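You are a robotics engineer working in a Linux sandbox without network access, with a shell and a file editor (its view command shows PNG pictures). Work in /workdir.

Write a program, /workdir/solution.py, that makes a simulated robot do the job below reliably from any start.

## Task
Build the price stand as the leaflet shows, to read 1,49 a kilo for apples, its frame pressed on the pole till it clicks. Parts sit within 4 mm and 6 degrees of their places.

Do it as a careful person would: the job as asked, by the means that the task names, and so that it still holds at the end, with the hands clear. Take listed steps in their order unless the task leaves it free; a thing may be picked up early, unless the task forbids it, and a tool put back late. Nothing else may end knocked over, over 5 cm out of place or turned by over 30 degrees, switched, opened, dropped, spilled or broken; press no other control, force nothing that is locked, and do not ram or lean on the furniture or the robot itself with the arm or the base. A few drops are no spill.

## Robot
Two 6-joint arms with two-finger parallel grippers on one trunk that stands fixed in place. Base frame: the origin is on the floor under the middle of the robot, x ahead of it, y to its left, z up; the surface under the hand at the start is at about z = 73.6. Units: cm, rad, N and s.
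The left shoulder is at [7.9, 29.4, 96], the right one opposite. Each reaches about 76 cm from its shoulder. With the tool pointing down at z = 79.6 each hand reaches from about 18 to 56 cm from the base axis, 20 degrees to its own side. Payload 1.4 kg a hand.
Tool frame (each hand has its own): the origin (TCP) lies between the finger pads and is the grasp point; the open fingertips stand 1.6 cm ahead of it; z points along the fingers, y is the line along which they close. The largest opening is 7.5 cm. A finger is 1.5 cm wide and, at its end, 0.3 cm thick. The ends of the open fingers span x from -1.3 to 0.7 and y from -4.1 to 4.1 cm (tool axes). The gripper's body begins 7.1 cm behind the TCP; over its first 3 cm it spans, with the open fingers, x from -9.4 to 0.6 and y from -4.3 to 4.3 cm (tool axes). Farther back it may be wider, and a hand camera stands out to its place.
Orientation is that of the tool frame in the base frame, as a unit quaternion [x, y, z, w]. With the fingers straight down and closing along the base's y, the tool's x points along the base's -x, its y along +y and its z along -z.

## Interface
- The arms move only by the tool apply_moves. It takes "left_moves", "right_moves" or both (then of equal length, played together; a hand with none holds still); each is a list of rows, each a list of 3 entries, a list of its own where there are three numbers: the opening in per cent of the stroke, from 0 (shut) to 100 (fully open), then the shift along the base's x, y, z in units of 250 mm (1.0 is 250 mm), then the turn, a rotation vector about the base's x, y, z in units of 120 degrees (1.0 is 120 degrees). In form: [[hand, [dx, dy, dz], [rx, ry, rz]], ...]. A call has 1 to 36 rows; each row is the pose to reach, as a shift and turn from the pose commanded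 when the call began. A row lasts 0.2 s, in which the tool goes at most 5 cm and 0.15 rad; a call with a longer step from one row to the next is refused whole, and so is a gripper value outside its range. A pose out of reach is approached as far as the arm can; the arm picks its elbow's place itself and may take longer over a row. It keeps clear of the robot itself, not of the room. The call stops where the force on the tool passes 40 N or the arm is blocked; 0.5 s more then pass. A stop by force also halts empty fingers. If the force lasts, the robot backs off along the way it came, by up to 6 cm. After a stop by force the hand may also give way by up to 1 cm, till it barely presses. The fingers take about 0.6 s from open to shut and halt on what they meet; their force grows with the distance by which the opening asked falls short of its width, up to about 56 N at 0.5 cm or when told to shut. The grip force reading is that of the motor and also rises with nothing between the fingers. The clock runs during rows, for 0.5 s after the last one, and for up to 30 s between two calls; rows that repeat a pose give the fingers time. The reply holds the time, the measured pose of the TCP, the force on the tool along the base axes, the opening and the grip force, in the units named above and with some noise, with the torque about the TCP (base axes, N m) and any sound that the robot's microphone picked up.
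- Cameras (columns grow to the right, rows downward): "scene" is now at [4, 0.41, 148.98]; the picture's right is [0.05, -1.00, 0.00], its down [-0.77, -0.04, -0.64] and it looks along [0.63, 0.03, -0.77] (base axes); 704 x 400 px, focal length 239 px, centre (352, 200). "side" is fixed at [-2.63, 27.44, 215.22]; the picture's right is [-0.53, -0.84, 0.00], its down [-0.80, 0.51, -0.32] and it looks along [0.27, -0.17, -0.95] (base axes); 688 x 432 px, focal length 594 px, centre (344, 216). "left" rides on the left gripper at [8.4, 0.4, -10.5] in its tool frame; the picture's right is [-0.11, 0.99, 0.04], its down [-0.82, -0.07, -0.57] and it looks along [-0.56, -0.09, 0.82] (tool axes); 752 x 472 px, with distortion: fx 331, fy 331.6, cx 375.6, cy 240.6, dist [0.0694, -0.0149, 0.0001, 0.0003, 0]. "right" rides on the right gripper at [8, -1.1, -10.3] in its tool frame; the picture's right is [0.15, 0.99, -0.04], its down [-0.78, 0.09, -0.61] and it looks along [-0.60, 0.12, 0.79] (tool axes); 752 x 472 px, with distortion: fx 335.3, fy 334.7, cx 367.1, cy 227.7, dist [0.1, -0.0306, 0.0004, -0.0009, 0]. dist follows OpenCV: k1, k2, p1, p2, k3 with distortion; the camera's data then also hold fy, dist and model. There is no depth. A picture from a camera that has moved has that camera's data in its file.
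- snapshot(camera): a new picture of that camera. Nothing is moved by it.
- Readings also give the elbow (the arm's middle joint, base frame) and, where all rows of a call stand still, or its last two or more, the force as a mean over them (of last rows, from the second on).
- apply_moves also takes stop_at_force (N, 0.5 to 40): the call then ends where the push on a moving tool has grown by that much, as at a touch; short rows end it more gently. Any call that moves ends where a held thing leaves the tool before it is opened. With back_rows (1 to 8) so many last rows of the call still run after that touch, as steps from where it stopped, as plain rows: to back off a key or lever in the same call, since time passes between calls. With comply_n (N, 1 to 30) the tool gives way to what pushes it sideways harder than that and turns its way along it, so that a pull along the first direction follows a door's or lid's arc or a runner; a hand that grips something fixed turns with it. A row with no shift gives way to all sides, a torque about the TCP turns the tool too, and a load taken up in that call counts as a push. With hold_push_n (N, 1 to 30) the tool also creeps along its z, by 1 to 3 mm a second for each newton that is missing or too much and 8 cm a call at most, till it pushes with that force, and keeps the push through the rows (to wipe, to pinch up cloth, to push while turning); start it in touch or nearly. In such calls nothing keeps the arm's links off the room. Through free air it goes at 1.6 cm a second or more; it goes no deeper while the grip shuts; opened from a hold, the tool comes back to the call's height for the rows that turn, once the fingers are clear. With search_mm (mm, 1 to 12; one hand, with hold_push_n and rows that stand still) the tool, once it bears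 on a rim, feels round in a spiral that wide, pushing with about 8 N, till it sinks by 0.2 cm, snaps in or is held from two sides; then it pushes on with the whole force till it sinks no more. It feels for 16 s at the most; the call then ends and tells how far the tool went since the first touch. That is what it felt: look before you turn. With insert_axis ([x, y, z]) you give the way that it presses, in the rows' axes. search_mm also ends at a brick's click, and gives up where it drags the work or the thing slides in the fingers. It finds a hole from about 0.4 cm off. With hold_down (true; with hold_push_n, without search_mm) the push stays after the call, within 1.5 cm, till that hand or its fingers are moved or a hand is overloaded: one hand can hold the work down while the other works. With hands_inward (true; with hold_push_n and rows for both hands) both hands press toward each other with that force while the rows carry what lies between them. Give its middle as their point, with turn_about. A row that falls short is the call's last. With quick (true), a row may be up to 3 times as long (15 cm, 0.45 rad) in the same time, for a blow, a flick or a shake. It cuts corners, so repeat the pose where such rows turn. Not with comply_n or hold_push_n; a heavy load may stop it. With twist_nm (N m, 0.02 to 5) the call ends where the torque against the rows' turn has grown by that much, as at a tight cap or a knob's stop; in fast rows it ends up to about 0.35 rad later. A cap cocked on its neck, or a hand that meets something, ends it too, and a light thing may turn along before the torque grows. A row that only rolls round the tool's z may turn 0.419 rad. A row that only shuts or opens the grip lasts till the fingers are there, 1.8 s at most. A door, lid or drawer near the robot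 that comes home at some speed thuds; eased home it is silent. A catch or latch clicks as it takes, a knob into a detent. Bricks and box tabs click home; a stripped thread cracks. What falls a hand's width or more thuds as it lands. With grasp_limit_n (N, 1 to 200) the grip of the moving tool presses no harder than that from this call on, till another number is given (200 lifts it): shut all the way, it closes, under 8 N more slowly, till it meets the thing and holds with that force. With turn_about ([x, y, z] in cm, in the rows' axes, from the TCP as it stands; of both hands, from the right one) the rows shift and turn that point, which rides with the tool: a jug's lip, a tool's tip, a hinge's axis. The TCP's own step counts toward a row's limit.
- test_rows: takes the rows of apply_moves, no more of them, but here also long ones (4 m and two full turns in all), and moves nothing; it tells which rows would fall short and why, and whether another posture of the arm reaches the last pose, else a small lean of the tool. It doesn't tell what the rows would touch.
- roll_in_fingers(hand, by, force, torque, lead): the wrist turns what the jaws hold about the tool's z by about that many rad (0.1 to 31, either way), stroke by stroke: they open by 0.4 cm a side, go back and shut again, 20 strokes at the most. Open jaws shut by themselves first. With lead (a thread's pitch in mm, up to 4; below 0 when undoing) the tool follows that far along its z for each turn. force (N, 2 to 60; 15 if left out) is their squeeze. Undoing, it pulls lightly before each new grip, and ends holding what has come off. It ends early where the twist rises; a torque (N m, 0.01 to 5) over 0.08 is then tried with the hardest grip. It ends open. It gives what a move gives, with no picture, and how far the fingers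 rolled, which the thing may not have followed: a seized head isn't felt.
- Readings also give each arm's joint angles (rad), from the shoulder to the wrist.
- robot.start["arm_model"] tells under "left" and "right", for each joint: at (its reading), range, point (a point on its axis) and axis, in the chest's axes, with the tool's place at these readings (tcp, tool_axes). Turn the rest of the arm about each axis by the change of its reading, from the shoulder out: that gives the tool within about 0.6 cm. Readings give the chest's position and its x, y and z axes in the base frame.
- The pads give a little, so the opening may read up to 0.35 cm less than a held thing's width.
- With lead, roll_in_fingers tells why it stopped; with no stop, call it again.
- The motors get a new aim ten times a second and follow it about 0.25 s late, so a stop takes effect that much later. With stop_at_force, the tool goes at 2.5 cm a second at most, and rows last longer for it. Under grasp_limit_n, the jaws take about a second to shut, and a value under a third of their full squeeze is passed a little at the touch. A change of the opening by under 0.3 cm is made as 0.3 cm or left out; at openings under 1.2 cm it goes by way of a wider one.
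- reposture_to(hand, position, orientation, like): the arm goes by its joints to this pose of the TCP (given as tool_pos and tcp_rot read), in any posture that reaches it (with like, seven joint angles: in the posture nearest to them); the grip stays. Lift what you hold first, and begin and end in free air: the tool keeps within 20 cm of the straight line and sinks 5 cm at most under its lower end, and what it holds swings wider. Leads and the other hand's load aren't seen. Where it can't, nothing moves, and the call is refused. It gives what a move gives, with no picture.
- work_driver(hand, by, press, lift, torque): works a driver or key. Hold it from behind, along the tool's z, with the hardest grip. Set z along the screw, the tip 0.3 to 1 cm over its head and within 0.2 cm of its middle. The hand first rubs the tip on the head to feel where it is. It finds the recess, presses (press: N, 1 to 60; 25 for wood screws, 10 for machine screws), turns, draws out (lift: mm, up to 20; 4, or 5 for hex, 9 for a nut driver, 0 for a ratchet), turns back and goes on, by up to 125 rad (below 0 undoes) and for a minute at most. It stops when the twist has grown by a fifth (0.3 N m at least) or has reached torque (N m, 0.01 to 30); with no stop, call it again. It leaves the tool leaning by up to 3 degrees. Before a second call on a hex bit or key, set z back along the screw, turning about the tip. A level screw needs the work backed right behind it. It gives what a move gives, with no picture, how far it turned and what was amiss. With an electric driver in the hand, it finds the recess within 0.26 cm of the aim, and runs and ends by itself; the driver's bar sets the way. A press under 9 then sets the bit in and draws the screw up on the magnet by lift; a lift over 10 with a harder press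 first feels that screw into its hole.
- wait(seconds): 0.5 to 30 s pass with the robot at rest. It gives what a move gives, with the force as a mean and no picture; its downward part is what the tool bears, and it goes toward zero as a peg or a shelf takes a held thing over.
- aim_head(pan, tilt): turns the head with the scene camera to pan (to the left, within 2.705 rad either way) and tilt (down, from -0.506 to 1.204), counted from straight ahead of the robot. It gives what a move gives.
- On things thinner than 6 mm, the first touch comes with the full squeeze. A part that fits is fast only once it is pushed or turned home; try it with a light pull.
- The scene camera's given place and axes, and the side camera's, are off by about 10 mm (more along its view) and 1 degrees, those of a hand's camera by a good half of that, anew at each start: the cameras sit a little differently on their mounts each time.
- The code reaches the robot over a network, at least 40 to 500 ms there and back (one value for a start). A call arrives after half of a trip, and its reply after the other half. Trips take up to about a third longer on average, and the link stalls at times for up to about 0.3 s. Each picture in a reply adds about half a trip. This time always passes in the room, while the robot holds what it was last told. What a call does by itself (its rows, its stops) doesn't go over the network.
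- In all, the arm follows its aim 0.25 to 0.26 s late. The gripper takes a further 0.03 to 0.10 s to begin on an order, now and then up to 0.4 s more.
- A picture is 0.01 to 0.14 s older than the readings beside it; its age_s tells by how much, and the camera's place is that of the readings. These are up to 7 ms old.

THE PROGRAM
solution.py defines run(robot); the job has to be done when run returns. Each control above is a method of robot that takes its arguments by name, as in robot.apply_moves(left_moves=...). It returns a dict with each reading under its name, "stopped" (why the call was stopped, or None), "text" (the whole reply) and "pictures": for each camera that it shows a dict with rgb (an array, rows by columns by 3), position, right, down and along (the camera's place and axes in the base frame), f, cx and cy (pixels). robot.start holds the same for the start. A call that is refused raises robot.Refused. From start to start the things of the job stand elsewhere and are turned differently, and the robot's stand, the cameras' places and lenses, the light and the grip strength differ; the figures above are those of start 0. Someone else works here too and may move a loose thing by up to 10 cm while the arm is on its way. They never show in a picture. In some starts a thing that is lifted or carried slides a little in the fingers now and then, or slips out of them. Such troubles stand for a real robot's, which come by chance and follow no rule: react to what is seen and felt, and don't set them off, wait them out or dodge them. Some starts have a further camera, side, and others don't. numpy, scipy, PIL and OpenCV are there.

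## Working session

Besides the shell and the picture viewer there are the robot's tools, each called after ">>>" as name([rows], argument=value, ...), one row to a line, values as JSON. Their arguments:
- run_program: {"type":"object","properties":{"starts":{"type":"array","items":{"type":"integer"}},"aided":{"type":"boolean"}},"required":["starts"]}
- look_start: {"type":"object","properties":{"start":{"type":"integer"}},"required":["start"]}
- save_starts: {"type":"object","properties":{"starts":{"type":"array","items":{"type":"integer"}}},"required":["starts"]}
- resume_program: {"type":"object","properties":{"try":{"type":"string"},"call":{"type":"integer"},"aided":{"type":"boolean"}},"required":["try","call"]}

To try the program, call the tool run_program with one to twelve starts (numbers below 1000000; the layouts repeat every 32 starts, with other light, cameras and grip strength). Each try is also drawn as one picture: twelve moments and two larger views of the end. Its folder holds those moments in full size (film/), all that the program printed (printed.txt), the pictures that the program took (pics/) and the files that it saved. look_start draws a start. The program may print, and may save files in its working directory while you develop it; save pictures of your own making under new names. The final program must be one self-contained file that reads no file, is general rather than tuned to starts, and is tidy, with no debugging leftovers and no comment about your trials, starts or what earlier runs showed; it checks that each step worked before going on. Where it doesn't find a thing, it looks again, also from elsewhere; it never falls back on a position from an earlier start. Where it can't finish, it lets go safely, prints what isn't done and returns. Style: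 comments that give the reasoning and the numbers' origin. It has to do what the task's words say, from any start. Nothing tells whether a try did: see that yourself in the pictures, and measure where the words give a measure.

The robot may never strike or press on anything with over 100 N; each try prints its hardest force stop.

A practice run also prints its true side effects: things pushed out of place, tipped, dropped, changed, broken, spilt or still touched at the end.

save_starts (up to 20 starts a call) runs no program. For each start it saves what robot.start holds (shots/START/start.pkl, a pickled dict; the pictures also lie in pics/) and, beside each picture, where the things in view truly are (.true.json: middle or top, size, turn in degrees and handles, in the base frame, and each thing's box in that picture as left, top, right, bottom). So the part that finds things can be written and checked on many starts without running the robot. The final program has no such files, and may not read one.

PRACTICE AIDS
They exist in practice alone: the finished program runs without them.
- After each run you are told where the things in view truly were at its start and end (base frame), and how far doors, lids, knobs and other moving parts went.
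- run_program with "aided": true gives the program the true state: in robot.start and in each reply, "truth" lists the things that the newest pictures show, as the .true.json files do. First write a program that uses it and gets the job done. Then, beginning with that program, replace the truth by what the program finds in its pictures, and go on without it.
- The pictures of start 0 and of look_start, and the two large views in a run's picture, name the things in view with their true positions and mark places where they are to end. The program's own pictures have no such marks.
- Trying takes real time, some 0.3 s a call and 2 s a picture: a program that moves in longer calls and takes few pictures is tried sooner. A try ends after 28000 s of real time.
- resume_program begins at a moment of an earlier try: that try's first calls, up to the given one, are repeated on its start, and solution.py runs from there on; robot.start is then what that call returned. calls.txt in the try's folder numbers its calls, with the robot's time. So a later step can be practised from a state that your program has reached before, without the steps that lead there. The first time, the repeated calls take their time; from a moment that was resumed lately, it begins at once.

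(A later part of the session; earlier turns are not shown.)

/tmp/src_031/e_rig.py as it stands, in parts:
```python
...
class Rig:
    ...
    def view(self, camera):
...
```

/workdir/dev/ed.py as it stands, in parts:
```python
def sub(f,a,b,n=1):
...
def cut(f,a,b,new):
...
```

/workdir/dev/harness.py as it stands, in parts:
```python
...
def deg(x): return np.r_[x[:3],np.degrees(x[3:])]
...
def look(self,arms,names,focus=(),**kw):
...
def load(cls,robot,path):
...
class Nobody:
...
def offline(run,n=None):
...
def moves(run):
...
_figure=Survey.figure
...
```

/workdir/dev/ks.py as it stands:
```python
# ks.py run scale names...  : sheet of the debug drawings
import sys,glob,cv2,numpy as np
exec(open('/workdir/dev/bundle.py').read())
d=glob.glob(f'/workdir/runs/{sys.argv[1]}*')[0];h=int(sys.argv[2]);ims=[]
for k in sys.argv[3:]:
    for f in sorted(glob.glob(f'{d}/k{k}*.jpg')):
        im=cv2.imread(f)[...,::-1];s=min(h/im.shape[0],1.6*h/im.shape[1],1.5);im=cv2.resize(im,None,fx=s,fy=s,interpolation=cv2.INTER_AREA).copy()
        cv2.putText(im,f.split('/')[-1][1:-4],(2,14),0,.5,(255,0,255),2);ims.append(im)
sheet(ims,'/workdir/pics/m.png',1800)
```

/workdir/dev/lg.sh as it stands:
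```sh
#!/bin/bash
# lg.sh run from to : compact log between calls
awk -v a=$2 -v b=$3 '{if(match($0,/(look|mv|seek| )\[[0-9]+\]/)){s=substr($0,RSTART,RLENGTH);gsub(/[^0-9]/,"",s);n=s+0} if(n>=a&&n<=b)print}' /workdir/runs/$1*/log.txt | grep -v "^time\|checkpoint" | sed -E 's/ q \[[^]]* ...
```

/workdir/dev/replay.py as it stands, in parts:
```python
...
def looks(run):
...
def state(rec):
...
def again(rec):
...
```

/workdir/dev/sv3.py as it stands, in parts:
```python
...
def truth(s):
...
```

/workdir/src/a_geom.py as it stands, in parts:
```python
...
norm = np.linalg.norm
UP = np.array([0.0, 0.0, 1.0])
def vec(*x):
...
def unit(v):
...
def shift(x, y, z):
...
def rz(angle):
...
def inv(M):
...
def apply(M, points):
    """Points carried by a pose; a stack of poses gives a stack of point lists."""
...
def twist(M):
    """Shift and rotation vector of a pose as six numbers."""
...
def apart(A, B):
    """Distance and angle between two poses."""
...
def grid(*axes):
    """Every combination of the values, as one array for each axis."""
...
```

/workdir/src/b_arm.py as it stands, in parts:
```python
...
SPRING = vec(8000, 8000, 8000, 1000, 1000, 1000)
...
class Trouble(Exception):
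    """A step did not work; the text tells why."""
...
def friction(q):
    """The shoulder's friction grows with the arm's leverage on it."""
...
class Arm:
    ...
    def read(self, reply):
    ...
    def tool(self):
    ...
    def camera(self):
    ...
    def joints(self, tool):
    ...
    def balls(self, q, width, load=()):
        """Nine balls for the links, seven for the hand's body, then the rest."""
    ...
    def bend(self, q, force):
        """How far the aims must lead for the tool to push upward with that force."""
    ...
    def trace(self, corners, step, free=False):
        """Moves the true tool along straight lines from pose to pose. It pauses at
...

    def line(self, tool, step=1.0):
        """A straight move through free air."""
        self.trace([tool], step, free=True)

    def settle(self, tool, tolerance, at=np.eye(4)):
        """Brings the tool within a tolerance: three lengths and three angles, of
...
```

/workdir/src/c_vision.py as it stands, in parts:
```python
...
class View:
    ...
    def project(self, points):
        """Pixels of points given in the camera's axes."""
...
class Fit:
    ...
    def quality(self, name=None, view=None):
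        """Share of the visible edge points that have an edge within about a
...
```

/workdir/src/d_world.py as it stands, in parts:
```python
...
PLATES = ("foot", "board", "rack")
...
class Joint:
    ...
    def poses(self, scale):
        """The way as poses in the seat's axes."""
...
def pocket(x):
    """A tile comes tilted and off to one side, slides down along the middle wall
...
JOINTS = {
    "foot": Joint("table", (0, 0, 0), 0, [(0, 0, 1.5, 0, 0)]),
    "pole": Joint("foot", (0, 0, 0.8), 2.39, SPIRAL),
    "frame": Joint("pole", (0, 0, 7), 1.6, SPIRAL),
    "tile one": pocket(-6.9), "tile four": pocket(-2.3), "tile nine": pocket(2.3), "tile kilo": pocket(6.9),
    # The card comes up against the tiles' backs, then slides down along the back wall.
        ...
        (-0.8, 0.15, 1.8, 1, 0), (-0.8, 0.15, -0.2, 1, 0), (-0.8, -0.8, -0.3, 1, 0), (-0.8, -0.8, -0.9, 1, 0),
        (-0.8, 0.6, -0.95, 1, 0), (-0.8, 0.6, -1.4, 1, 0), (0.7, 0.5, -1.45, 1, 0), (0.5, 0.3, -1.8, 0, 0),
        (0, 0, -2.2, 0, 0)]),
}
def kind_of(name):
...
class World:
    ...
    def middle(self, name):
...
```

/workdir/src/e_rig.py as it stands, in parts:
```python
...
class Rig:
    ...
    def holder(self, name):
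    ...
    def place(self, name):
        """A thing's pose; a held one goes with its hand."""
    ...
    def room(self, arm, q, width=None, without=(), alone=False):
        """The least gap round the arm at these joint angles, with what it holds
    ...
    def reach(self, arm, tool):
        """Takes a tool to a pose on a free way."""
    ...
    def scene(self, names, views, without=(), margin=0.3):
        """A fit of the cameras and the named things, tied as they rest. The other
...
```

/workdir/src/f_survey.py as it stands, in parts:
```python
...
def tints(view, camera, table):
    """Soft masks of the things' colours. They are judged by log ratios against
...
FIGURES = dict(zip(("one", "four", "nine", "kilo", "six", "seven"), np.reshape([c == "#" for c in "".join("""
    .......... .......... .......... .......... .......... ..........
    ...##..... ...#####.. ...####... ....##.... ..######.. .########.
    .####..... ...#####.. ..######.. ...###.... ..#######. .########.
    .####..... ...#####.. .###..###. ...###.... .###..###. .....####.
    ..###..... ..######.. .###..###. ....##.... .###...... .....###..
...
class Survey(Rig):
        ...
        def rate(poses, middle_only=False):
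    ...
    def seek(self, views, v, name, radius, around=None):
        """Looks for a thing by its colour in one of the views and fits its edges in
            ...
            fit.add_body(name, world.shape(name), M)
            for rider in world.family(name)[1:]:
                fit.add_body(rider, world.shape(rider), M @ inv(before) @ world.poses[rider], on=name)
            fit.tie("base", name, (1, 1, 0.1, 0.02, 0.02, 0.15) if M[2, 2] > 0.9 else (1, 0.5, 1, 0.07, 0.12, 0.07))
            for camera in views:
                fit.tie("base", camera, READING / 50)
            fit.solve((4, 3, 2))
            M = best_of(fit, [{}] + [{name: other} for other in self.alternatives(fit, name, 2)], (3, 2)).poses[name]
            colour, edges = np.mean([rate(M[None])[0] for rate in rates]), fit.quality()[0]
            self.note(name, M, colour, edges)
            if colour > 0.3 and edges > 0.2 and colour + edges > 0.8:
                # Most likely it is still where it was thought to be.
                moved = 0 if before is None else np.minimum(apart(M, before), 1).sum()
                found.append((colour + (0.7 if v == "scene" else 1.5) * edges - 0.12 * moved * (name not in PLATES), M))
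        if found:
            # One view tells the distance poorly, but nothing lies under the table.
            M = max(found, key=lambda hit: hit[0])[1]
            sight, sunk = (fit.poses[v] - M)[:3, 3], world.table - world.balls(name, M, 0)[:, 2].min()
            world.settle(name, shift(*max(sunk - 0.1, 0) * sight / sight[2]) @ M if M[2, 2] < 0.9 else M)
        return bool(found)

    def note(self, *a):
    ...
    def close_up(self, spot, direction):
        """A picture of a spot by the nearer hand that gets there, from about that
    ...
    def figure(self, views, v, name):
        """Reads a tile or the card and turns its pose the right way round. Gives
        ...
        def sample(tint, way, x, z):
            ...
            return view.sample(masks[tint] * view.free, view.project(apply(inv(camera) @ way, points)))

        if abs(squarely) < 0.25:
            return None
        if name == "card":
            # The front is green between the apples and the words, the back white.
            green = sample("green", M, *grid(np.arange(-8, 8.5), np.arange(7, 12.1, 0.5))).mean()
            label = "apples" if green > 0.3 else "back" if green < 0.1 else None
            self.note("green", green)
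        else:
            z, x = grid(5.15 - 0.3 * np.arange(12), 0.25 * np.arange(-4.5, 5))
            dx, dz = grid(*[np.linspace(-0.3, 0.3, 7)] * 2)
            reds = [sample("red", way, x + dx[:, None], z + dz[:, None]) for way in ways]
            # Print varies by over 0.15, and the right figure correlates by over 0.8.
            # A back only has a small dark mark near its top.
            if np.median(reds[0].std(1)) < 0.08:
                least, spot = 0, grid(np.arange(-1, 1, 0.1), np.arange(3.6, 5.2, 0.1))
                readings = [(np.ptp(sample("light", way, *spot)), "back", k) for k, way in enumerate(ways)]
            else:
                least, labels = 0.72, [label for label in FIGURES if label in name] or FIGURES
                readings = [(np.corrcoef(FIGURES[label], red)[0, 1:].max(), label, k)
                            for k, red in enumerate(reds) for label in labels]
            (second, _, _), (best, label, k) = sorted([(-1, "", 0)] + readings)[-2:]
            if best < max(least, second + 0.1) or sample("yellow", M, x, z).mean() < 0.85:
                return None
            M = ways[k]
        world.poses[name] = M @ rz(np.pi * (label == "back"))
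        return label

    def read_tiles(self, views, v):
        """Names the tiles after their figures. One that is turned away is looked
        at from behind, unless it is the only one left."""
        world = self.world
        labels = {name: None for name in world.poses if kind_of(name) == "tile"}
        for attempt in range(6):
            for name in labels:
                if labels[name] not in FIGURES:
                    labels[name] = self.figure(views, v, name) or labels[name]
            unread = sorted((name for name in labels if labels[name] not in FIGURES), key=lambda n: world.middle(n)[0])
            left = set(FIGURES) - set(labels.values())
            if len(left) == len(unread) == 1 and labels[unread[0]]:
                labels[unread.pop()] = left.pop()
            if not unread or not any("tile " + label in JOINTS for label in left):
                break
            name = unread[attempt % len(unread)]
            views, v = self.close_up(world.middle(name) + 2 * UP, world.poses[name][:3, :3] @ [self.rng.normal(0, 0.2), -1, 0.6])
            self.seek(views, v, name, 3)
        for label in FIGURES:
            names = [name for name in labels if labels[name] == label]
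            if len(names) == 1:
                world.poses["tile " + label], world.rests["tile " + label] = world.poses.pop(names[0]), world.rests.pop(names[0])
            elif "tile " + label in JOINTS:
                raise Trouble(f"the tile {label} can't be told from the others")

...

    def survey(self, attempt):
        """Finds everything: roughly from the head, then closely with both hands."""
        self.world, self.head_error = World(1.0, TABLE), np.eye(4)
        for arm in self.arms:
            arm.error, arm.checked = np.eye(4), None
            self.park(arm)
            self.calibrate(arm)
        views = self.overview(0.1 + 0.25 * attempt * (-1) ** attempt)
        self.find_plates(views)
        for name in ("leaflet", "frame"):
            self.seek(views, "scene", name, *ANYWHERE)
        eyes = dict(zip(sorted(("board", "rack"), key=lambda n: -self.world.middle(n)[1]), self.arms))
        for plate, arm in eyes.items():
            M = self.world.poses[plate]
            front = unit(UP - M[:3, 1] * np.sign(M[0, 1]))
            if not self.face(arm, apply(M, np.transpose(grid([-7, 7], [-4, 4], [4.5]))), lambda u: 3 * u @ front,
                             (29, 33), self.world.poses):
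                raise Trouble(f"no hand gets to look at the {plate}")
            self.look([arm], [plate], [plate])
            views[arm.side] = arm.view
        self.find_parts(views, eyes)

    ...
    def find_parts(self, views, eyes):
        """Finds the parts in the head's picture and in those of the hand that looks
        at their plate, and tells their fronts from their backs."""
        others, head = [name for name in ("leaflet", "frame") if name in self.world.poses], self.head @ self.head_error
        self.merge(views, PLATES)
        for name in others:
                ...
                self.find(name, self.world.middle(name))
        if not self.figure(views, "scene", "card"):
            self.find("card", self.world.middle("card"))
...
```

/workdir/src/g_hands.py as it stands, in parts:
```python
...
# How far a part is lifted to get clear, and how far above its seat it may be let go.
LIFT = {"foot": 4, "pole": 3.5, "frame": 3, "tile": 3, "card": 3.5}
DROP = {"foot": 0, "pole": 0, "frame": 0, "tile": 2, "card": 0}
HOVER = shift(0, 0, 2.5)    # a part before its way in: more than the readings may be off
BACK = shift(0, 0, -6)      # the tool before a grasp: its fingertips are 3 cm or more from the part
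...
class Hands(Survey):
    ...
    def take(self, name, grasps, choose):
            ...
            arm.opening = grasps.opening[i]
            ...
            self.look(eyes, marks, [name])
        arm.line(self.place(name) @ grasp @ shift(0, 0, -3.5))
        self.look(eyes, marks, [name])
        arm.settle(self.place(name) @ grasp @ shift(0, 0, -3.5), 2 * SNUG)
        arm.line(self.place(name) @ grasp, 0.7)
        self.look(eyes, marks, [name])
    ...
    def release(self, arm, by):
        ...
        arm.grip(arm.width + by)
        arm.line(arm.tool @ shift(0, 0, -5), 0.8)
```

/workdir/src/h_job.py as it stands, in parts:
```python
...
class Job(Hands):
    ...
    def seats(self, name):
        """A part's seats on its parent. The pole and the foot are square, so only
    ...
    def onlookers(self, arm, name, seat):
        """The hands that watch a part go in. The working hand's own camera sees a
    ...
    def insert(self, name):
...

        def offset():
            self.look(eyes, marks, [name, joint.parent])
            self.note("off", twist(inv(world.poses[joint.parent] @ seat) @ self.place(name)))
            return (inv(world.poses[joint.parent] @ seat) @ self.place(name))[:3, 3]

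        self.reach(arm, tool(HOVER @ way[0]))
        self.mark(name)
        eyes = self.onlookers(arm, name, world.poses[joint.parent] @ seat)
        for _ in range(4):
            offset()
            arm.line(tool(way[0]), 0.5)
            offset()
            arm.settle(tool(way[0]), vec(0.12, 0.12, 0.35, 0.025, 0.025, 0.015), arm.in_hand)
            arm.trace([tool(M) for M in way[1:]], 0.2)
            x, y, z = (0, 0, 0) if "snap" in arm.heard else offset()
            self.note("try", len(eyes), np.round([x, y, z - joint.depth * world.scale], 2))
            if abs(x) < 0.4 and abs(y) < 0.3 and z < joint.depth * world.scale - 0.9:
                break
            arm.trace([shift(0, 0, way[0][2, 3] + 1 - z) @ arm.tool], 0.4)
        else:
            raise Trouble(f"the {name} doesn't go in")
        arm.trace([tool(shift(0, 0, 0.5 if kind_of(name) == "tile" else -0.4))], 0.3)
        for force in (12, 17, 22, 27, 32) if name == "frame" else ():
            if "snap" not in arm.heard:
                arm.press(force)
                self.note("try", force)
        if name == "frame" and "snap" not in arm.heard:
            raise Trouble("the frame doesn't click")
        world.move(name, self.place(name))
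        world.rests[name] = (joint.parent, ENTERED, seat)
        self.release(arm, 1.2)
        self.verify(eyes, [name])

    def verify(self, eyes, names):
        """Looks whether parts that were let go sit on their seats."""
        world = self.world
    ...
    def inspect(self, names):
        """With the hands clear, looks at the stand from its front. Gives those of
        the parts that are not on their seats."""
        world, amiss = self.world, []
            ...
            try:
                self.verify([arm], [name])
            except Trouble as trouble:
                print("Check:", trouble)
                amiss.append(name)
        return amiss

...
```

```bash
cd /workdir && cat > /tmp/b.py <<'E'
exec(open('dev/sv3.py').read().split("if __name__")[0])
def stats(g,views,v):
    w=g.world;view=views[v];cam=g.scene([],views).poses[v];m=tints(view,cam,w.table)
    sq=unit(w.middle('card')-cam[:3,3])@w.poses['card'][:3,1];M=w.poses['card']@rz(np.pi*(sq<0))
    x,z=grid(np.arange(-8,8.5),np.arange(7,12.1,.5));px=view.project(apply(inv(cam)@M,np.c_[x,0*x-.2,z]*w.scale))[None]
    red,light,green=(view.sample(m[k],px) for k in('red','light','green'))
    return '%s sq%.1f g%.2f red%s light%s'%(v[0],sq,green.mean(),np.percentile(red,[25,50,90]),np.percentile(light,[25,50,90]))
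for r in '180 175 177 184 135 128'.split():
    b,views=pickle.load(open(f'/tmp/sv{r}.pkl','rb'));g=load(Job,Nobody(),b)
    v=min(('left','right'),key=lambda s:norm(getattr(g,s).tool[:3,3]-g.world.middle('card')))
    print(r,stats(g,views,'scene'),'|',stats(g,views,v))
for r in '180 184 178 176'.split():
    L=looks('*start'+r);g=again(L[max(L)]);a=[a for a in g.arms if a.view is not None][0];print('end',r,stats(g,{a.side:a.view},a.side),[_figure(g,{a.side:a.view},a.side,n) for n in list(JOINTS)[3:]])
E
python3 /tmp/b.py
```

```text
180 s sq0.3 g0.17 red[-0.12 -0.06  0.29] light[-0.98 -0.81 -0.61] | l sq0.8 g0.65 red[-0.53 -0.42  0.93] light[-1.28 -1.2  -0.71]
175 s sq0.3 g0.32 red[-0.19 -0.08  0.34] light[-0.94 -0.81 -0.55] | l sq0.8 g0.62 red[-0.52 -0.36  0.95] light[-1.3  -1.22 -0.76]
177 s sq0.6 g0.37 red[-0.19 -0.07  0.49] light[-0.88 -0.77 -0.38] | l sq0.9 g0.60 red[-0.56 -0.41  0.6 ] light[-0.85 -0.74 -0.29]
184 s sq0.4 g0.37 red[-0.19 -0.09  0.37] light[-0.98 -0.77 -0.51] | l sq0.8 g0.56 red[-0.42 -0.2   0.78] light[-1.14 -1.   -0.5 ]
135 s sq0.4 g0.45 red[-0.23 -0.12  0.4 ] light[-0.75 -0.59 -0.26] | l sq0.8 g0.64 red[-0.58 -0.3   0.9 ] light[-0.95 -0.89 -0.31]
128 s sq0.5 g0.58 red[-0.41 -0.21  0.51] light[-1.42 -1.18 -0.84] | l sq0.8 g0.62 red[-0.51 -0.27  0.87] light[-1.43 -1.35 -0.88]
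0.0 end 180 r sq0.9 g0.00 red[-0.04 -0.03 -0.02] light[-0.59 -0.57 -0.54] ['one', 'four', 'nine', 'kilo', 'back']
0.59 end 184 r sq1.0 g0.59 red[-0.87 -0.3   1.38] light[-1.58 -1.43 -0.7 ] ['one', 'four', 'nine', 'kilo', 'apples']
0.51 end 178 r sq0.9 g0.51 red[-1.   -0.19  1.26] light[-1.59 -1.51 -0.82] ['one', 'four', 'nine', 'kilo', 'apples']
0.52 end 176 r sq0.9 g0.52 red[-0.72 -0.19  0.74] light[-1.7  -1.59 -0.82] ['one', 'four', 'nine', 'kilo', 'apples']
```

```bash
cd /workdir && cat > /tmp/e.py <<'E'
exec(open('/workdir/dev/ed.py').read())
sub('f_survey.py','''            self.note("green", green)
''','')
sub('f_survey.py','''if not self.figure(views, "scene", "card"):''','''if not self.figure(views, eyes["board"].side, "card"):''')
sub('f_survey.py','''            colour, edges = np.mean([rate(M[None])[0] for rate in rates]), fit.quality()[0]
''','''            colour, (edges, count) = np.mean([rate(M[None])[0] for rate in rates]), fit.quality()
''')
cut('f_survey.py','''                # Most likely it is still where''','''        if found:''','''                # Edges tell less if few show or if they are seen from afar. And most
                # likely a part is still where it was thought to be.
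                trust = (0.7 if v == "scene" else 1.5) * count / (count + 10)
                moved = 0 if before is None or name in PLATES else np.minimum(apart(M, before), 1).sum()
                found.append((colour + trust * edges - 0.12 * moved, M))
''')
sub('f_survey.py','''                least, labels = 0.72, [label for label in FIGURES if label in name] or FIGURES
                readings = [(np.corrcoef(FIGURES[label], red)[0, 1:].max(), label, k)
                            for k, red in enumerate(reds) for label in labels]''','''                least, readings = 0.72, [(np.corrcoef(cells, red)[0, 1:].max(), label, k)
                                         for k, red in enumerate(reds) for label, cells in FIGURES.items()]''')
sub('f_survey.py','''            unread = sorted((name for name in labels if''','''            twice = {label for label in FIGURES if list(labels.values()).count(label) > 1}
            labels = {name: None if label in twice else label for name, label in labels.items()}
            unread = sorted((name for name in labels if''')
cut('f_survey.py','''        for label in FIGURES:
            names = [name''','''    def survey(self''','''        for name, label in labels.items():
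            if label in FIGURES:
                world.poses["tile " + label], world.rests["tile " + label] = world.poses.pop(name), world.rests.pop(name)
        for name in set(JOINTS) - set(world.poses) - {"frame"}:
            raise Trouble(f"the {name} can't be told from the others")

    def find(self, name, spot):
        """Looks for a part round a spot with the hands, from a new side each time.
        A tile is only taken for the right one by its figure, unless it lies on it."""
        world, direction = self.world, vec(-0.7, 0, 1)
        for attempt in range(1, 6):
            views, v = self.close_up(spot, direction)
            direction = apply(rz(2.0 * attempt), [-0.7, 0, 1])
            if not self.seek(views, v, name, 16, spot):
                continue
            if kind_of(name) not in ("tile", "card") or name not in JOINTS:
                return
            label, M = self.figure(views, v, name), world.poses[name]
            if f"tile {label}" == name or label == "apples" or label == "back" and (name == "card" or M[2, 2] < 0.5):
                return
            if label in FIGURES:
                world.settle("tile " + label, M)
            elif attempt % 2:
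                spot, direction = world.middle(name), M[:3, :3] @ [0, -1, 0.6] if M[2, 2] > 0.5 else direction + 2 * UP
        raise Trouble(f"the {name} can't be found")

''')
sub('g_hands.py','''"tile": 3, "card": 3.5}''','''"tile": 4, "card": 5.5}''')
sub('b_arm.py','''    def line(self, tool, step=1.0):
        """A straight move through free air."""
        self.trace([tool], step, free=True)
''','''    def line(self, *corners, step=1.0):
        """Straight moves through free air."""
        self.trace(list(corners), step, free=True)
''')
sub('g_hands.py','''        arm.line(self.place(name) @ grasp @ shift(0, 0, -3.5))''','''        arm.line(self.place(name) @ grasp @ BACK, self.place(name) @ grasp @ shift(0, 0, -3.5))''')
sub('g_hands.py','''grasp, 0.7)''','''grasp, step=0.7)''')
sub('g_hands.py','''-5), 0.8)''','''-5), step=0.8)''')
sub('h_job.py','''arm.line(tool(way[0]), 0.5)''','''arm.line(tool(way[0]), step=0.5)''')
sub('d_world.py','''(0.7, 0.5, -1.45, 1, 0), (0.5, 0.3, -1.8, 0, 0),
        (0, 0, -2.2, 0, 0)]),''','''(0.7, 0.5, -1.45, 1, 0), (0.5, 0.7, -1.7, 0, -0.02),
        (-0.4, 0.7, -1.9, 0, 0.02), (0, 0.2, -2.5, 0, 0)]),''')
cut('h_job.py','''        def offset():''','''        for force in (12''','''        def offset():
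            return (inv(world.poses[joint.parent] @ seat) @ self.place(name))[:3, 3]

        def watch():
            self.look(eyes, marks, [name, joint.parent])
            self.note("off", twist(inv(world.poses[joint.parent] @ seat) @ self.place(name)))

        def enter():
            """One try to get the part into its opening and down. A tile is left to
            drop its last bit, since the fingers don't fit into the pocket."""
            watch()
            arm.line(tool(way[0]), step=0.5)
            watch()
            arm.settle(tool(way[0]), vec(0.12, 0.12, 0.35, 0.025, 0.025, 0.015), arm.in_hand)
            arm.trace([tool(M) for M in way[1:]], 0.2)
            if "snap" in arm.heard:
                return True
            watch()
            (x, y, z), home = offset(), 0.5 if kind_of(name) == "tile" else -0.4
            self.note("try", len(eyes), np.round([x, y, z - joint.depth * world.scale], 2))
            if abs(x) > 0.4 or abs(y) > 0.3 or z > joint.depth * world.scale - 0.9:
                return False
            arm.trace([tool(shift(0, 0, home))], 0.3)
            return "snap" in arm.heard or offset()[2] < home + 1.4

        self.reach(arm, tool(HOVER @ way[0]))
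        self.mark(name)
        eyes = self.onlookers(arm, name, world.poses[joint.parent] @ seat)
        for _ in range(4):
            if enter():
                break
            arm.trace([shift(0, 0, way[0][2, 3] + 1 - offset()[2]) @ arm.tool], 0.4)
        else:
            raise Trouble(f"the {name} doesn't go in")
''')
sub('h_job.py','''                self.verify([arm], [name])
            except''','''                self.verify([arm], [name])
                label = kind_of(name) in ("tile", "card") and self.figure({arm.side: arm.view}, arm.side, name)
                if label and label not in name + " apples":
                    raise Trouble(f"the {name} reads as \\"{label}\\"")
            except''')
sub('h_job.py','''the parts that are not on their seats."""''','''the parts that are not on their seats or don't read as they should."""''')
E
python3 /tmp/e.py; dev/build.sh dev/harness.py dev/quiet.py; dev/lg.sh 040_start171 66 116 170 | grep -v cand
```

```text
2173 solution.py
 mv[67] l travel 47.6 miss [0.0 0.1 -0.0] F [1.4, -0.3, 0.7]
 look[68] l S[0.8] frame:0.8 dl[-0.1 0.0 0.2 0.1 -0.1 0.0] d_frame[-0.0 0.0 -0.1 -0.2 0.2 0.2]
 mv[69] l trace 2.4 miss [-0.0 0.2 0.2] F [-6.4, 0.3, -0.4]
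 look[70] l S[0.7] frame:0.7 dl[-0. 0.0 0. -0.0 0.0 0.] d_frame[-0.0 -0. -0.0 -0.1 0.0 -0.0]
 mv[71] l settle 0.3 miss [-0.0 -0.0 -0.1] F [1.7, -0.5, 1.3]
 mv[72] l trace 3.5 miss [-0.0 0.1 0.1] F [-7.7, -0.3, 0.4]
 look[73] l S[0.6] frame:0.6 dl[0.0 0.0 -0.0 0. 0.0 0.0] d_frame[-0.1 0.0 0.1 -0.3 0.1 -0.0]
 mv[74] l settle 0.3 miss [-0.3 0.2 -0.2] F [1.5, -0.4, 5.2]
 mv[75] l settle 0.5 miss [0.7 -0.1 0.9] F [-2.3, -0.1, 0.2]
 mv[76] l settle 1.2 miss [0.9 0. 1.0] F [4.6, -0.2, 5.5]
 mv[77] l settle 1.4 miss [-0.3 -0.0 -0.2] F [-2.3, -0.4, 2.8]
 mv[78] l settle 0.4 miss [-0.1 0.0 -0.2] F [-4.7, 0.1, 1.1]
 mv[79] l grip 0.0 miss [-0.0 0.1 -0.0] F [-0.1, -0.1, 0.2]
 mv[80] l trace 3.0 miss [-1.1 -0.1 -1.3] F [-0.1, 0.4, -3.8]
 look[81] l S[0.61, 0.6] frame:0.6 dl[-0. 0. 0. -0. -0. -0.] d_frame[-0.0 0.0 0.8 0.1 -0.8 0.5]
 [82] apply_moves: NOTE ['heard: thud', 'stopped in row 8 (left hand): the held thing left the tool; the commanded pose is now the measured one']
Trouble with the frame: the left arm was stopped (stopped in row 8 (left hand): the held thing left the tool; the commanded pose is now the measured one)
===== frame
 mv[85] l grip 0.0 miss [0. 0. 0.] F [-0.7, 0.7, -0.3]
 mv[86] l travel 52.5 miss [-0.4 -0.2 -0.1] F [2.0, 2.1, 1.5]
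 seek[88] foot scene True 0.6s table
 seek[88] board scene True 0.7s table
 seek[88] rack scene True 1.2s table
 seek[88] frame scene True 0.5s table
 mv[89] l travel 49.0 miss [-0.0 0.0 -0.1] F [-3.2, -1.5, 1.1]
 look[90] l S[0.0, 0.0] foot:0.0 board:0.6 rack:0.0 dl[0. 0. 0. 0. 0. 0.]
 seek[90] frame left True 0.6s table
 mv[91] l travel 5.5 miss [0.1 -0.5 0.6] F [0.1, -1.6, 3.7]
 look[92] l S[0.0, 0.0] frame:0.0 dl[0. 0. 0. 0. 0. 0.] d_frame[0. 0. 0. 0. 0. 0.]
Trouble with the frame: the frame can't be seen where expected
===== frame
 mv[93] l trace 5.0 miss [-0.3 0.1 -0.4] F [3.8, 0.2, -0.7]
 mv[94] l travel 45.4 miss [-0.1 -0.2 -0.] F [0.1, -0.3, -2.2]
 seek[96] foot scene True 0.6s table
 seek[96] board scene True 0.7s table
 seek[96] rack scene True 1.1s table
 seek[96] frame scene True 0.5s table
 mv[97] l travel 48.8 miss [-0.1 0.0 -0.6] F [-4.4, -0.6, 1.1]
 look[98] l S[0.0, 0.0] foot:0.0 board:0.6 rack:0.0 dl[0. 0. 0. 0. 0. 0.]
 seek[98] frame left True 0.6s table
Trouble with the frame: no free way for the left arm
===== frame
 mv[99] l travel 48.9 miss [-0.1 -0.1 -0.1] F [0.8, 1.3, 1.0]
 seek[101] foot scene True 0.5s table
 seek[101] board scene True 0.9s table
 seek[101] rack scene True 2.4s table
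 seek[101] frame scene True 0.8s table
 mv[102] l travel 48.8 miss [0.0 0.0 -0.1] F [-5.3, -0.7, 1.3]
 look[103] l S[0.0, 0.0] foot:0.0 board:0.6 rack:0.0 dl[0. 0. 0. 0. 0. 0.]
 seek[103] frame left True 0.6s table
 mv[105] l travel 5.5 miss [0.2 0.3 0.8] F [-4.0, 2.5, 3.4]
 look[106] l S[0.0, 0.0] frame:0.0 dl[0. 0. 0. 0. 0. 0.] d_frame[0. 0. 0. 0. 0. 0.]
Trouble with the frame: the frame can't be seen where expected
===== frame
 mv[107] l trace 5.0 miss [-0.0 -0.0 -0.1] F [3.9, 0.3, -2.1]
 mv[108] l travel 45.3 miss [-0.1 -0.0 -0.2] F [1.2, -0.2, -1.8]
 seek[110] foot scene True 0.9s table
 seek[110] board scene True 0.7s table
 seek[110] rack scene True 1.2s table
 seek[110] frame scene True 0.5s table
 mv[111] l travel 48.8 miss [0.0 -0.0 -0.3] F [-4.1, -1.0, 1.8]
 look[112] l S[0.0, 0.0] foot:0.0 board:0.6 rack:0.0 dl[0. 0. 0. 0. 0. 0.]
 seek[112] frame left True 0.6s table
 mv[113] l travel 5.4 miss [0.2 -0.7 0.7] F [-5.0, -1.1, 3.0]
 look[114] l S[0.0, 0.0] frame:0.0 dl[0. 0. 0. 0. 0. 0.] d_frame[0. 0. 0. 0. 0. 0.]
Trouble with the frame: the frame can't be seen where expected
Not done: frame, tile one, tile four, tile nine, tile kilo, card, check
 mv[115] l trace 5.0 miss [-0.0 0.2 -0.0] F [3.7, 0.0, -1.3]
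 mv[116] l travel 45.6 miss [-0.1 -0.1 -0.2] F [1.5, 0.4, -0.9]
```

```bash
cd /workdir && python3 dev/ks.py 040_start171 400 010ss 073 081 088 090s 092; cat > /tmp/a.py <<'E'
exec(open('/workdir/dev/replay.py').read())
M={m[0]:m for m in moves('040_start171')}
for n in range(72,81):
    if n in M: print(n,'goal',M[n][3][-1].round(3).tolist(),'q',M[n][4].round(3).tolist(),'aim',M[n][5].round(3).tolist())
for r in '171 172 176 184'.split():
    L=looks('*start'+r)
    for k in L:
        g,arms,names,focus=state(L[k])
        a=g.holder('frame')
        if a: print(r,k,a.side,g.place('frame')[:3,3],'q',a.q,'slack',a.joints(a.tool)[1].round(2),'grasp',a.grasp[:3,3],'w',a.width,'toolz',a.tool[:3,2],g.daring);break
E
python3 /tmp/a.py
```

```text
72 goal [0.015, 1.381, 0.573, 0.491, -0.045, -0.053] q [0.018, 1.357, 0.621, 0.46, -0.043, -0.055] aim [0.016, 1.415, 0.547, 0.513, -0.063, -0.058]
74 goal [0.018, 1.357, 0.63, 0.439, -0.029, -0.055] q [0.018, 1.36, 0.628, 0.453, -0.043, -0.055] aim [0.016, 1.375, 0.646, 0.413, -0.007, -0.057]
75 goal [0.018, 1.36, 0.623, 0.445, -0.029, -0.055] q [0.017, 1.354, 0.611, 0.429, -0.025, -0.056] aim [0.016, 1.375, 0.589, 0.411, 0.0, -0.057]
76 goal [0.017, 1.354, 0.635, 0.436, -0.032, -0.056] q [0.019, 1.352, 0.62, 0.413, -0.024, -0.055] aim [0.016, 1.372, 0.652, 0.466, -0.053, -0.057]
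77 goal [0.019, 1.352, 0.641, 0.432, -0.024, -0.055] q [0.017, 1.334, 0.683, 0.412, -0.026, -0.056] aim [0.016, 1.37, 0.665, 0.47, -0.033, -0.057]
78 goal [0.017, 1.379, 0.578, 0.483, -0.032, -0.056] q [0.018, 1.385, 0.571, 0.49, -0.032, -0.055] aim [0.016, 1.423, 0.55, 0.528, -0.057, -0.057]
79 goal [0.018, 1.385, 0.571, 0.49, -0.032, -0.055] q [0.02, 1.385, 0.572, 0.489, -0.031, -0.056] aim [0.016, 1.4, 0.559, 0.511, -0.041, -0.057]
80 goal [0.02, 1.345, 0.533, 0.568, -0.031, -0.056] q [0.018, 1.365, 0.523, 0.615, -0.034, -0.058] aim [0.017, 1.303, 0.508, 0.609, -0.04, -0.057]
171 81 left [70.35 31.48 76.69] q [ 0.02  1.36  0.52  0.61 -0.03 -0.06] slack 0.36 grasp [-0.    0.94  0.17] w 2.08 toolz [ 0.6   0.03 -0.8 ] 0.5
172 78 left [61.3  22.85 76.95] q [-0.17  1.06  0.99  0.67 -0.14 -0.16] slack 3.4 grasp [-0.    1.43 -0.19] w 2.16 toolz [ 0.36  0.03 -0.93] 0
176 85 left [54.27 25.31 76.76] q [-0.11  0.99  1.09  0.9  -0.02 -0.06] slack 4.41 grasp [-0.    1.54  0.11] w 2.31 toolz [ 0.08  0.01 -1.  ] 0
184 72 left [61.43 20.72 76.76] q [-0.22  0.9   1.45  0.08 -0.2  -0.17] slack 8.94 grasp [-0.    0.94  0.19] w 2.15 toolz [ 0.63  0.04 -0.78] 0
```

View /workdir/pics/m.png

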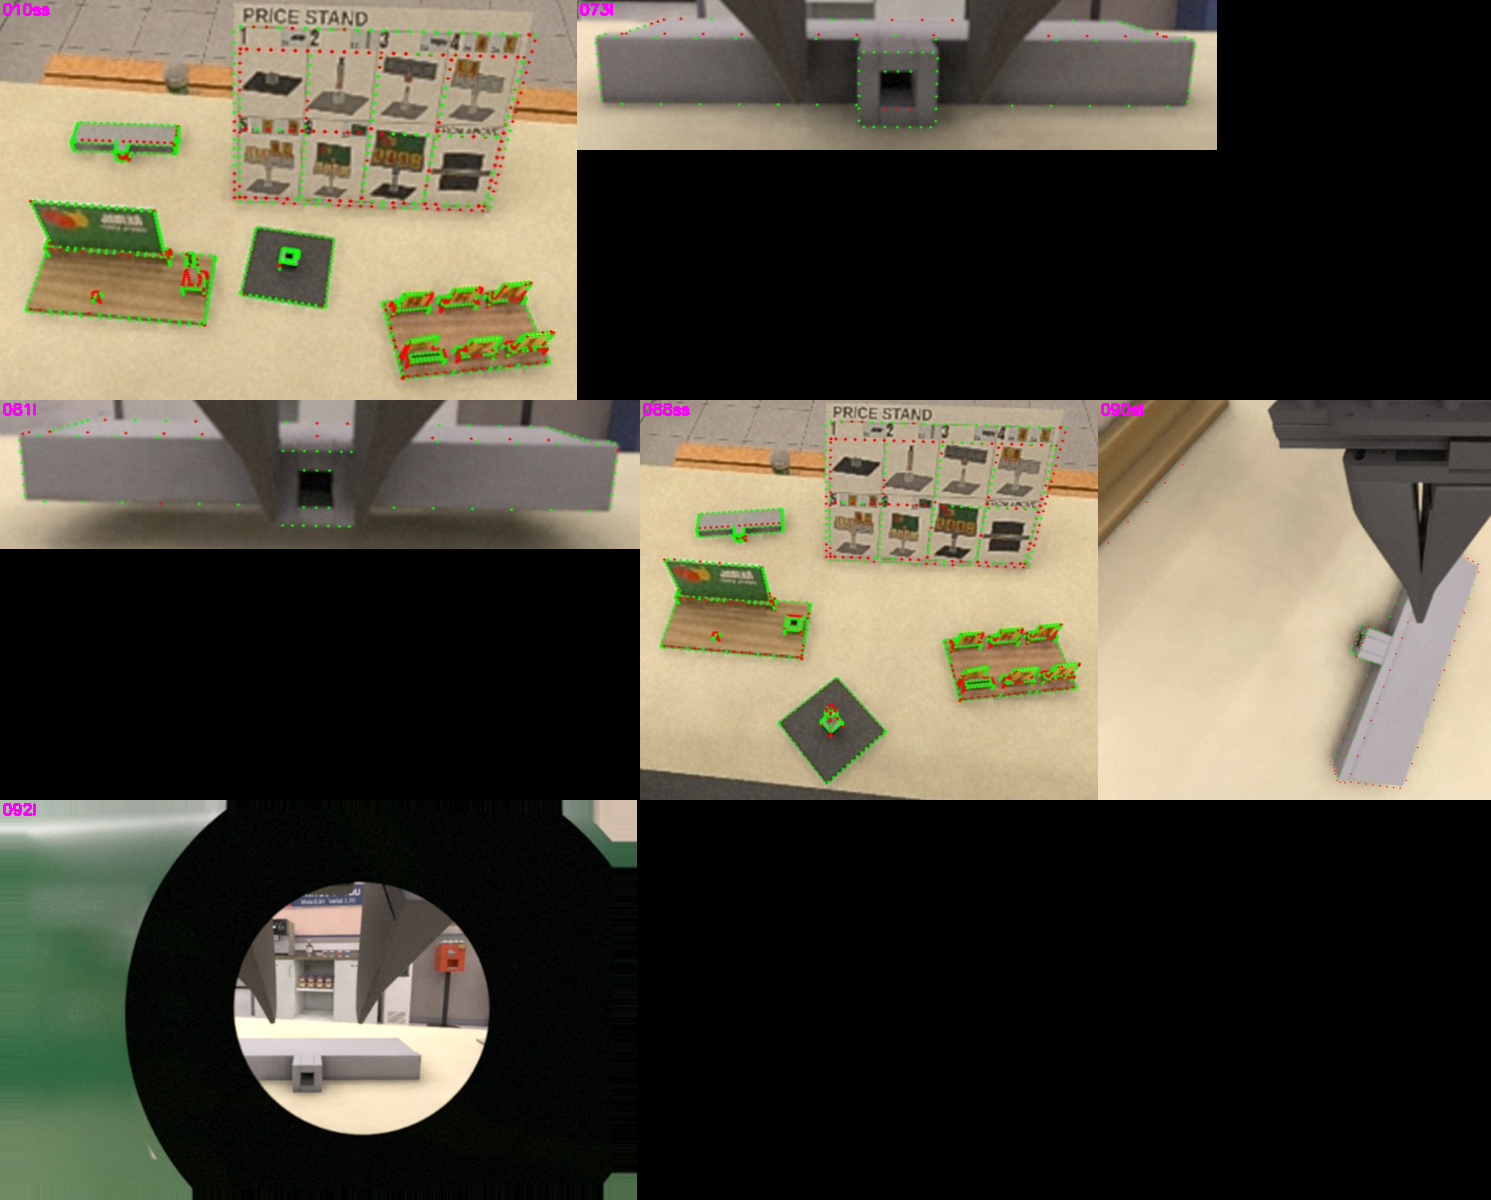

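```bash
cd /workdir && cat > /tmp/a.py <<'E'
exec(open('dev/sv3.py').read().split("if __name__")[0])
T=truth(11)
for k in('price frame','apple card','parts board','tile rack'): print(k,{a:b for a,b in T[k].items() if a not in('name','box')})
L=looks('*start171')
for k in sorted(L):
    if 58<k<93:
        g,arms,names,focus=state(L[k]);g.place(None);w=g.world;a=g.left
        print(k,names,'frame',w.middle('frame'),'card',w.middle('card'),'err',deg(twist(a.error)),'cam',a.camera[:3,3],'room',[round(float(w.room(a.balls(a.q,4)[i:i+1],only=['card'])),1) for i in range(2,16)])
E
python3 /tmp/a.py;  dev/lg.sh 040_start171 58 67 170 | grep -v cand
```

```text
price frame {'centre': [73.9, 31.8, 75.2], 'size': [18.2, 2.1, 7.1], 'yaw': 93.0, 'tilt': 90, 'foot_top_z': [74.1, 76.2]}
apple card {'centre': [49.9, 28.4, 81.1], 'size': [17.4, 0.4, 12.1], 'yaw': -89.0, 'tilt': 3, 'foot_top_z': [75.1, 87.1]}
parts board {'centre': [45.6, 25.5, 75.7], 'size': [26.1, 11.6, 3.3], 'yaw': -89.0, 'tilt': 0, 'foot_top_z': [74.1, 77.4]}
tile rack {'centre': [42.5, -24.0, 75.5], 'size': [20.3, 11.6, 2.7], 'yaw': -78.0, 'tilt': 0, 'foot_top_z': [74.1, 76.8]}
64 ['foot', 'pole'] frame [75.1  31.77 75.01] card [50.92 28.07 80.87] err [-0.05  0.08  0.23  0.27  0.03  1.44] cam [19.15 14.42 93.15] room [9.0, 9.0, 9.0, 9.0, 9.0, 9.0, 9.0, 9.0, 9.0, 9.0, 9.0, 9.0, 9.0, 9.0]
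68 ['frame'] frame [75.1  31.77 75.01] card [50.92 28.07 80.87] err [-0.26 -0.06  0.25  0.83 -0.08  1.56] cam [54.29 31.09 83.17] room [9.0, 9.0, 9.0, 9.0, 9.0, 7.3, 9.0, 8.2, 8.3, 8.1, 9.0, 9.0, -0.4, 4.4]
70 ['frame'] frame [74.98 31.76 75.08] card [50.92 28.07 80.87] err [-0.39 -0.02  0.51  1.   -0.22  1.58] cam [55.96 31.14 81.68] room [9.0, 9.0, 9.0, 9.0, 8.9, 7.6, 9.0, 9.0, 9.0, 9.0, 9.0, 9.0, 1.4, 6.2]
73 ['frame'] frame [74.98 31.72 75.08] card [50.92 28.07 80.87] err [-0.4  -0.01  0.51  0.99 -0.21  1.58] cam [58.13 31.14 78.8 ] room [9.0, 9.0, 9.0, 7.9, 7.3, 8.0, 9.0, 9.0, 9.0, 9.0, 9.0, 9.0, 3.7, 8.5]
81 ['frame'] frame [73.93 31.67 76.52] card [50.92 28.07 80.87] err [-0.36  0.02  0.49  0.99 -0.17  1.6 ] cam [57.23 31.04 80.94] room [9.0, 9.0, 9.0, 9.0, 9.0, 8.7, 9.0, 9.0, 9.0, 9.0, 9.0, 9.0, 2.7, 7.7]
90 ('foot', 'board', 'rack') frame [70.95 30.55 75.22] card [50.91 28.41 80.96] err [ 0.21 -0.11  0.22  0.15  0.74  1.67] cam [60.95 30.28 95.02] room [9.0, 9.0, 9.0, 9.0, 6.5, 3.2, 6.8, 3.1, 7.3, 3.8, 7.6, 4.0, 9.0, 9.0]
92 ['frame'] frame [70.53 30.6  75.05] card [50.91 28.41 80.96] err [ 0.21 -0.11  0.22  0.15  0.74  1.67] cam [49.79 26.43 83.51] room [9.0, 9.0, 9.0, 9.0, 9.0, 5.4, 9.0, 4.8, 4.4, 3.7, 9.0, 8.7, -0.9, 0.0]
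 look[58] l+r S[0.7] foot:0.93/0.8 pole:0.41/0.7 dl[0.0 0.0 0.0 -0.0 -0.0 -0.0] dr[0.0 -0.0 -0. 0.0 -0.0 -0.0] d_pole[-0.2 0.0 -0.1 0.1 3.1 0.1] d_foot[-0.0 -0.0 -0. -0.0
off [-0.2 -0.0 1.0 -0.2 3.0 0.2]
try 2 [-0.2 -0.0 -1.3]
 mv[59] l trace 1.4 miss [-0.0 -0.0 0.8] F [0.4, 0.4, 12.7]
 mv[60] l grip 0.0 miss [0.0 0.0 -0.0] F [-0.2, -0.9, 0.5]
 mv[61] l grip 0.0 miss [0. 0. -0.] F [-0.8, 0.3, 1.0]
 mv[62] l trace 5.0 miss [0.2 -0.0 0.1] F [0.0, 0.5, -1.5]
 look[64] l+r S[0.6] foot:0.93/0.9 pole:0.73/0.6 dl[-0. -0.0 -0.0 -0.0 0.2 0.0] dr[-0.0 -0. 0. 0.0 -0.0 -0.0] d_pole[0.0 0.0 -0.0 -0.0 -0.0 0.0]
height -0.04
===== frame
 mv[65] r travel 44.8 miss [0.0 0.0 -0.0] F [0.6, -0.7, -0.9]
 mv[67] l travel 47.6 miss [0.0 0.1 -0.0] F [1.4, -0.3, 0.7]
```

```bash
cd /workdir && cat > /tmp/a.py <<'E'
exec(open('/workdir/dev/replay.py').read())
M={m[0]:m for m in moves('040_start171')}
g=again(looks('*start171')[73]);a=g.left;print(g.world.table,a.mount[:3,3],a.given_mount[:3,3])
for n in range(72,81):
    if n in M:
        a.q=M[n][4];print(n,'cam',a.camera[:3,3],'tip',apply(a.tool,[0,0,1.57]),'tip in frame',apply(inv(g.world.poses['frame'])@a.tool,[[.55,0,1.57],[-.55,0,1.57],[-1.8,0,.15]])[:,1:].ravel(),'torque',((M[n][5]-a.q)*SPRING)[1:4].round())
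E
python3 /tmp/a.py
```

```text
73.96449697515064 [  8.39   0.21 -10.73] [  7.87   0.31 -10.15]
72 cam [58.09 31.17 78.8 ] tip [72.45 31.77 74.91] tip in frame [-0.56  0.51  0.15  1.35  2.04  1.4 ] torque [ 469. -597.   53.]
74 cam [58.01 31.16 78.49] tip [72.36 31.77 74.55] tip in frame [-0.91  0.42 -0.21  1.26  1.69  1.31] torque [121. 143. -40.]
75 cam [58.95 31.01 79.17] tip [73.47 31.39 75.9 ] tip in frame [0.41 1.53 1.15 2.34 3.04 2.31] torque [ 164. -177.  -18.]
76 cam [59.09 31.12 79.09] tip [73.64 31.49 75.97] tip in frame [0.47 1.72 1.22 2.52 3.11 2.47] torque [166. 254.  53.]
77 cam [57.95 31.01 78.42] tip [72.35 31.4  74.66] tip in frame [-0.81  0.4  -0.09  1.23  1.8   1.26] torque [ 285. -141.   57.]
78 cam [58.19 31.11 78.62] tip [72.52 31.56 74.62] tip in frame [-0.85  0.57 -0.15  1.42  1.74  1.48] torque [ 302. -169.   38.]
79 cam [58.18 31.2  78.61] tip [72.51 31.69 74.6 ] tip in frame [-0.86  0.56 -0.16  1.41  1.73  1.47] torque [ 125. -109.   22.]
80 cam [57.23 31.04 80.94] tip [71.31 31.53 76.13] tip in frame [ 0.7  -0.64  1.35  0.24  3.24  0.41] torque [-499. -116.   -5.]
```

```bash
cd /workdir && cat > /tmp/a.py <<'E'
exec(open('/workdir/dev/replay.py').read())
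SC={int(k):v for k,v in json.load(open('/workdir/dev/scales.json')).items()}
out=collections.defaultdict(list)
for d in sorted(glob.glob('runs/0[34][089]_*')):
    r=d[5:]
    try: M=moves(r);g=offline(r)
    except Exception: continue
    s=SC[int(r.split('start')[1])%32]
    for side in('left','right'):
        a=getattr(g,side)
        for j in (1,2,3):
            for sg in(-1,1):
                rows=collections.defaultdict(list)
                for n,sd,q0,path,q,aim,lag,held in M:
                    if sd!=side or len(path)<6 or abs(path[-1]-q0).max()<.25: continue
                    if sg*(path[-1][j]-path[-5][j])<.01: continue
                    rows[held and kind_of(held)].append(((aim-q)[j],friction(q)[j],a.bend(q,1)[j]))
                if len(rows[None])<2: continue
                l=np.median([x/f for x,f,b in rows[None]])
                for k,v in rows.items():
                    if k: out[k,j,sg]+=[((x-l*f)/s**3,b) for x,f,b in v]
for k in sorted(out):
    x,b=np.array(out[k]).T;w=x@b/(b@b);print(k,len(x),'%.2f rms %.4f -> %.4f'%(w,np.sqrt(np.mean(x**2)),np.std(x-w*b)))
E
python3 /tmp/a.py
```

```text
('card', 1, -1) 58 -0.40 rms 0.0135 -> 0.0133
('card', 1, 1) 10 0.32 rms 0.0070 -> 0.0068
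('card', 2, -1) 17 2.01 rms 0.0198 -> 0.0181
('card', 2, 1) 46 -1.81 rms 0.0129 -> 0.0102
('card', 3, -1) 41 1.16 rms 0.0152 -> 0.0105
('card', 3, 1) 21 0.90 rms 0.0091 -> 0.0066
('foot', 1, -1) 19 12.57 rms 0.0567 -> 0.0062
('foot', 1, 1) 1 8.36 rms 0.0379 -> 0.0000
('foot', 2, -1) 1 9.15 rms 0.0231 -> 0.0000
('foot', 2, 1) 19 9.64 rms 0.0276 -> 0.0050
('foot', 3, -1) 13 11.87 rms 0.0538 -> 0.0138
('foot', 3, 1) 4 -0.79 rms 0.0061 -> 0.0048
('frame', 1, -1) 17 1.77 rms 0.0101 -> 0.0052
('frame', 1, 1) 30 -2.76 rms 0.0449 -> 0.0425
('frame', 2, -1) 30 1.37 rms 0.0077 -> 0.0058
('frame', 2, 1) 18 -0.21 rms 0.0041 -> 0.0040
('frame', 3, -1) 19 1.56 rms 0.0228 -> 0.0063
('frame', 3, 1) 29 1.89 rms 0.0151 -> 0.0130
('pole', 1, -1) 21 0.15 rms 0.0050 -> 0.0049
('pole', 2, -1) 1 0.46 rms 0.0015 -> 0.0000
('pole', 2, 1) 22 -0.61 rms 0.0065 -> 0.0062
('pole', 3, -1) 15 0.87 rms 0.0084 -> 0.0057
('pole', 3, 1) 4 -0.41 rms 0.0028 -> 0.0024
('tile', 1, -1) 50 0.43 rms 0.0056 -> 0.0053
('tile', 1, 1) 30 -0.08 rms 0.0046 -> 0.0045
('tile', 2, -1) 37 0.39 rms 0.0056 -> 0.0055
('tile', 2, 1) 45 0.13 rms 0.0065 -> 0.0065
('tile', 3, -1) 7 1.28 rms 0.0070 -> 0.0036
('tile', 3, 1) 70 -0.30 rms 0.0047 -> 0.0046
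```

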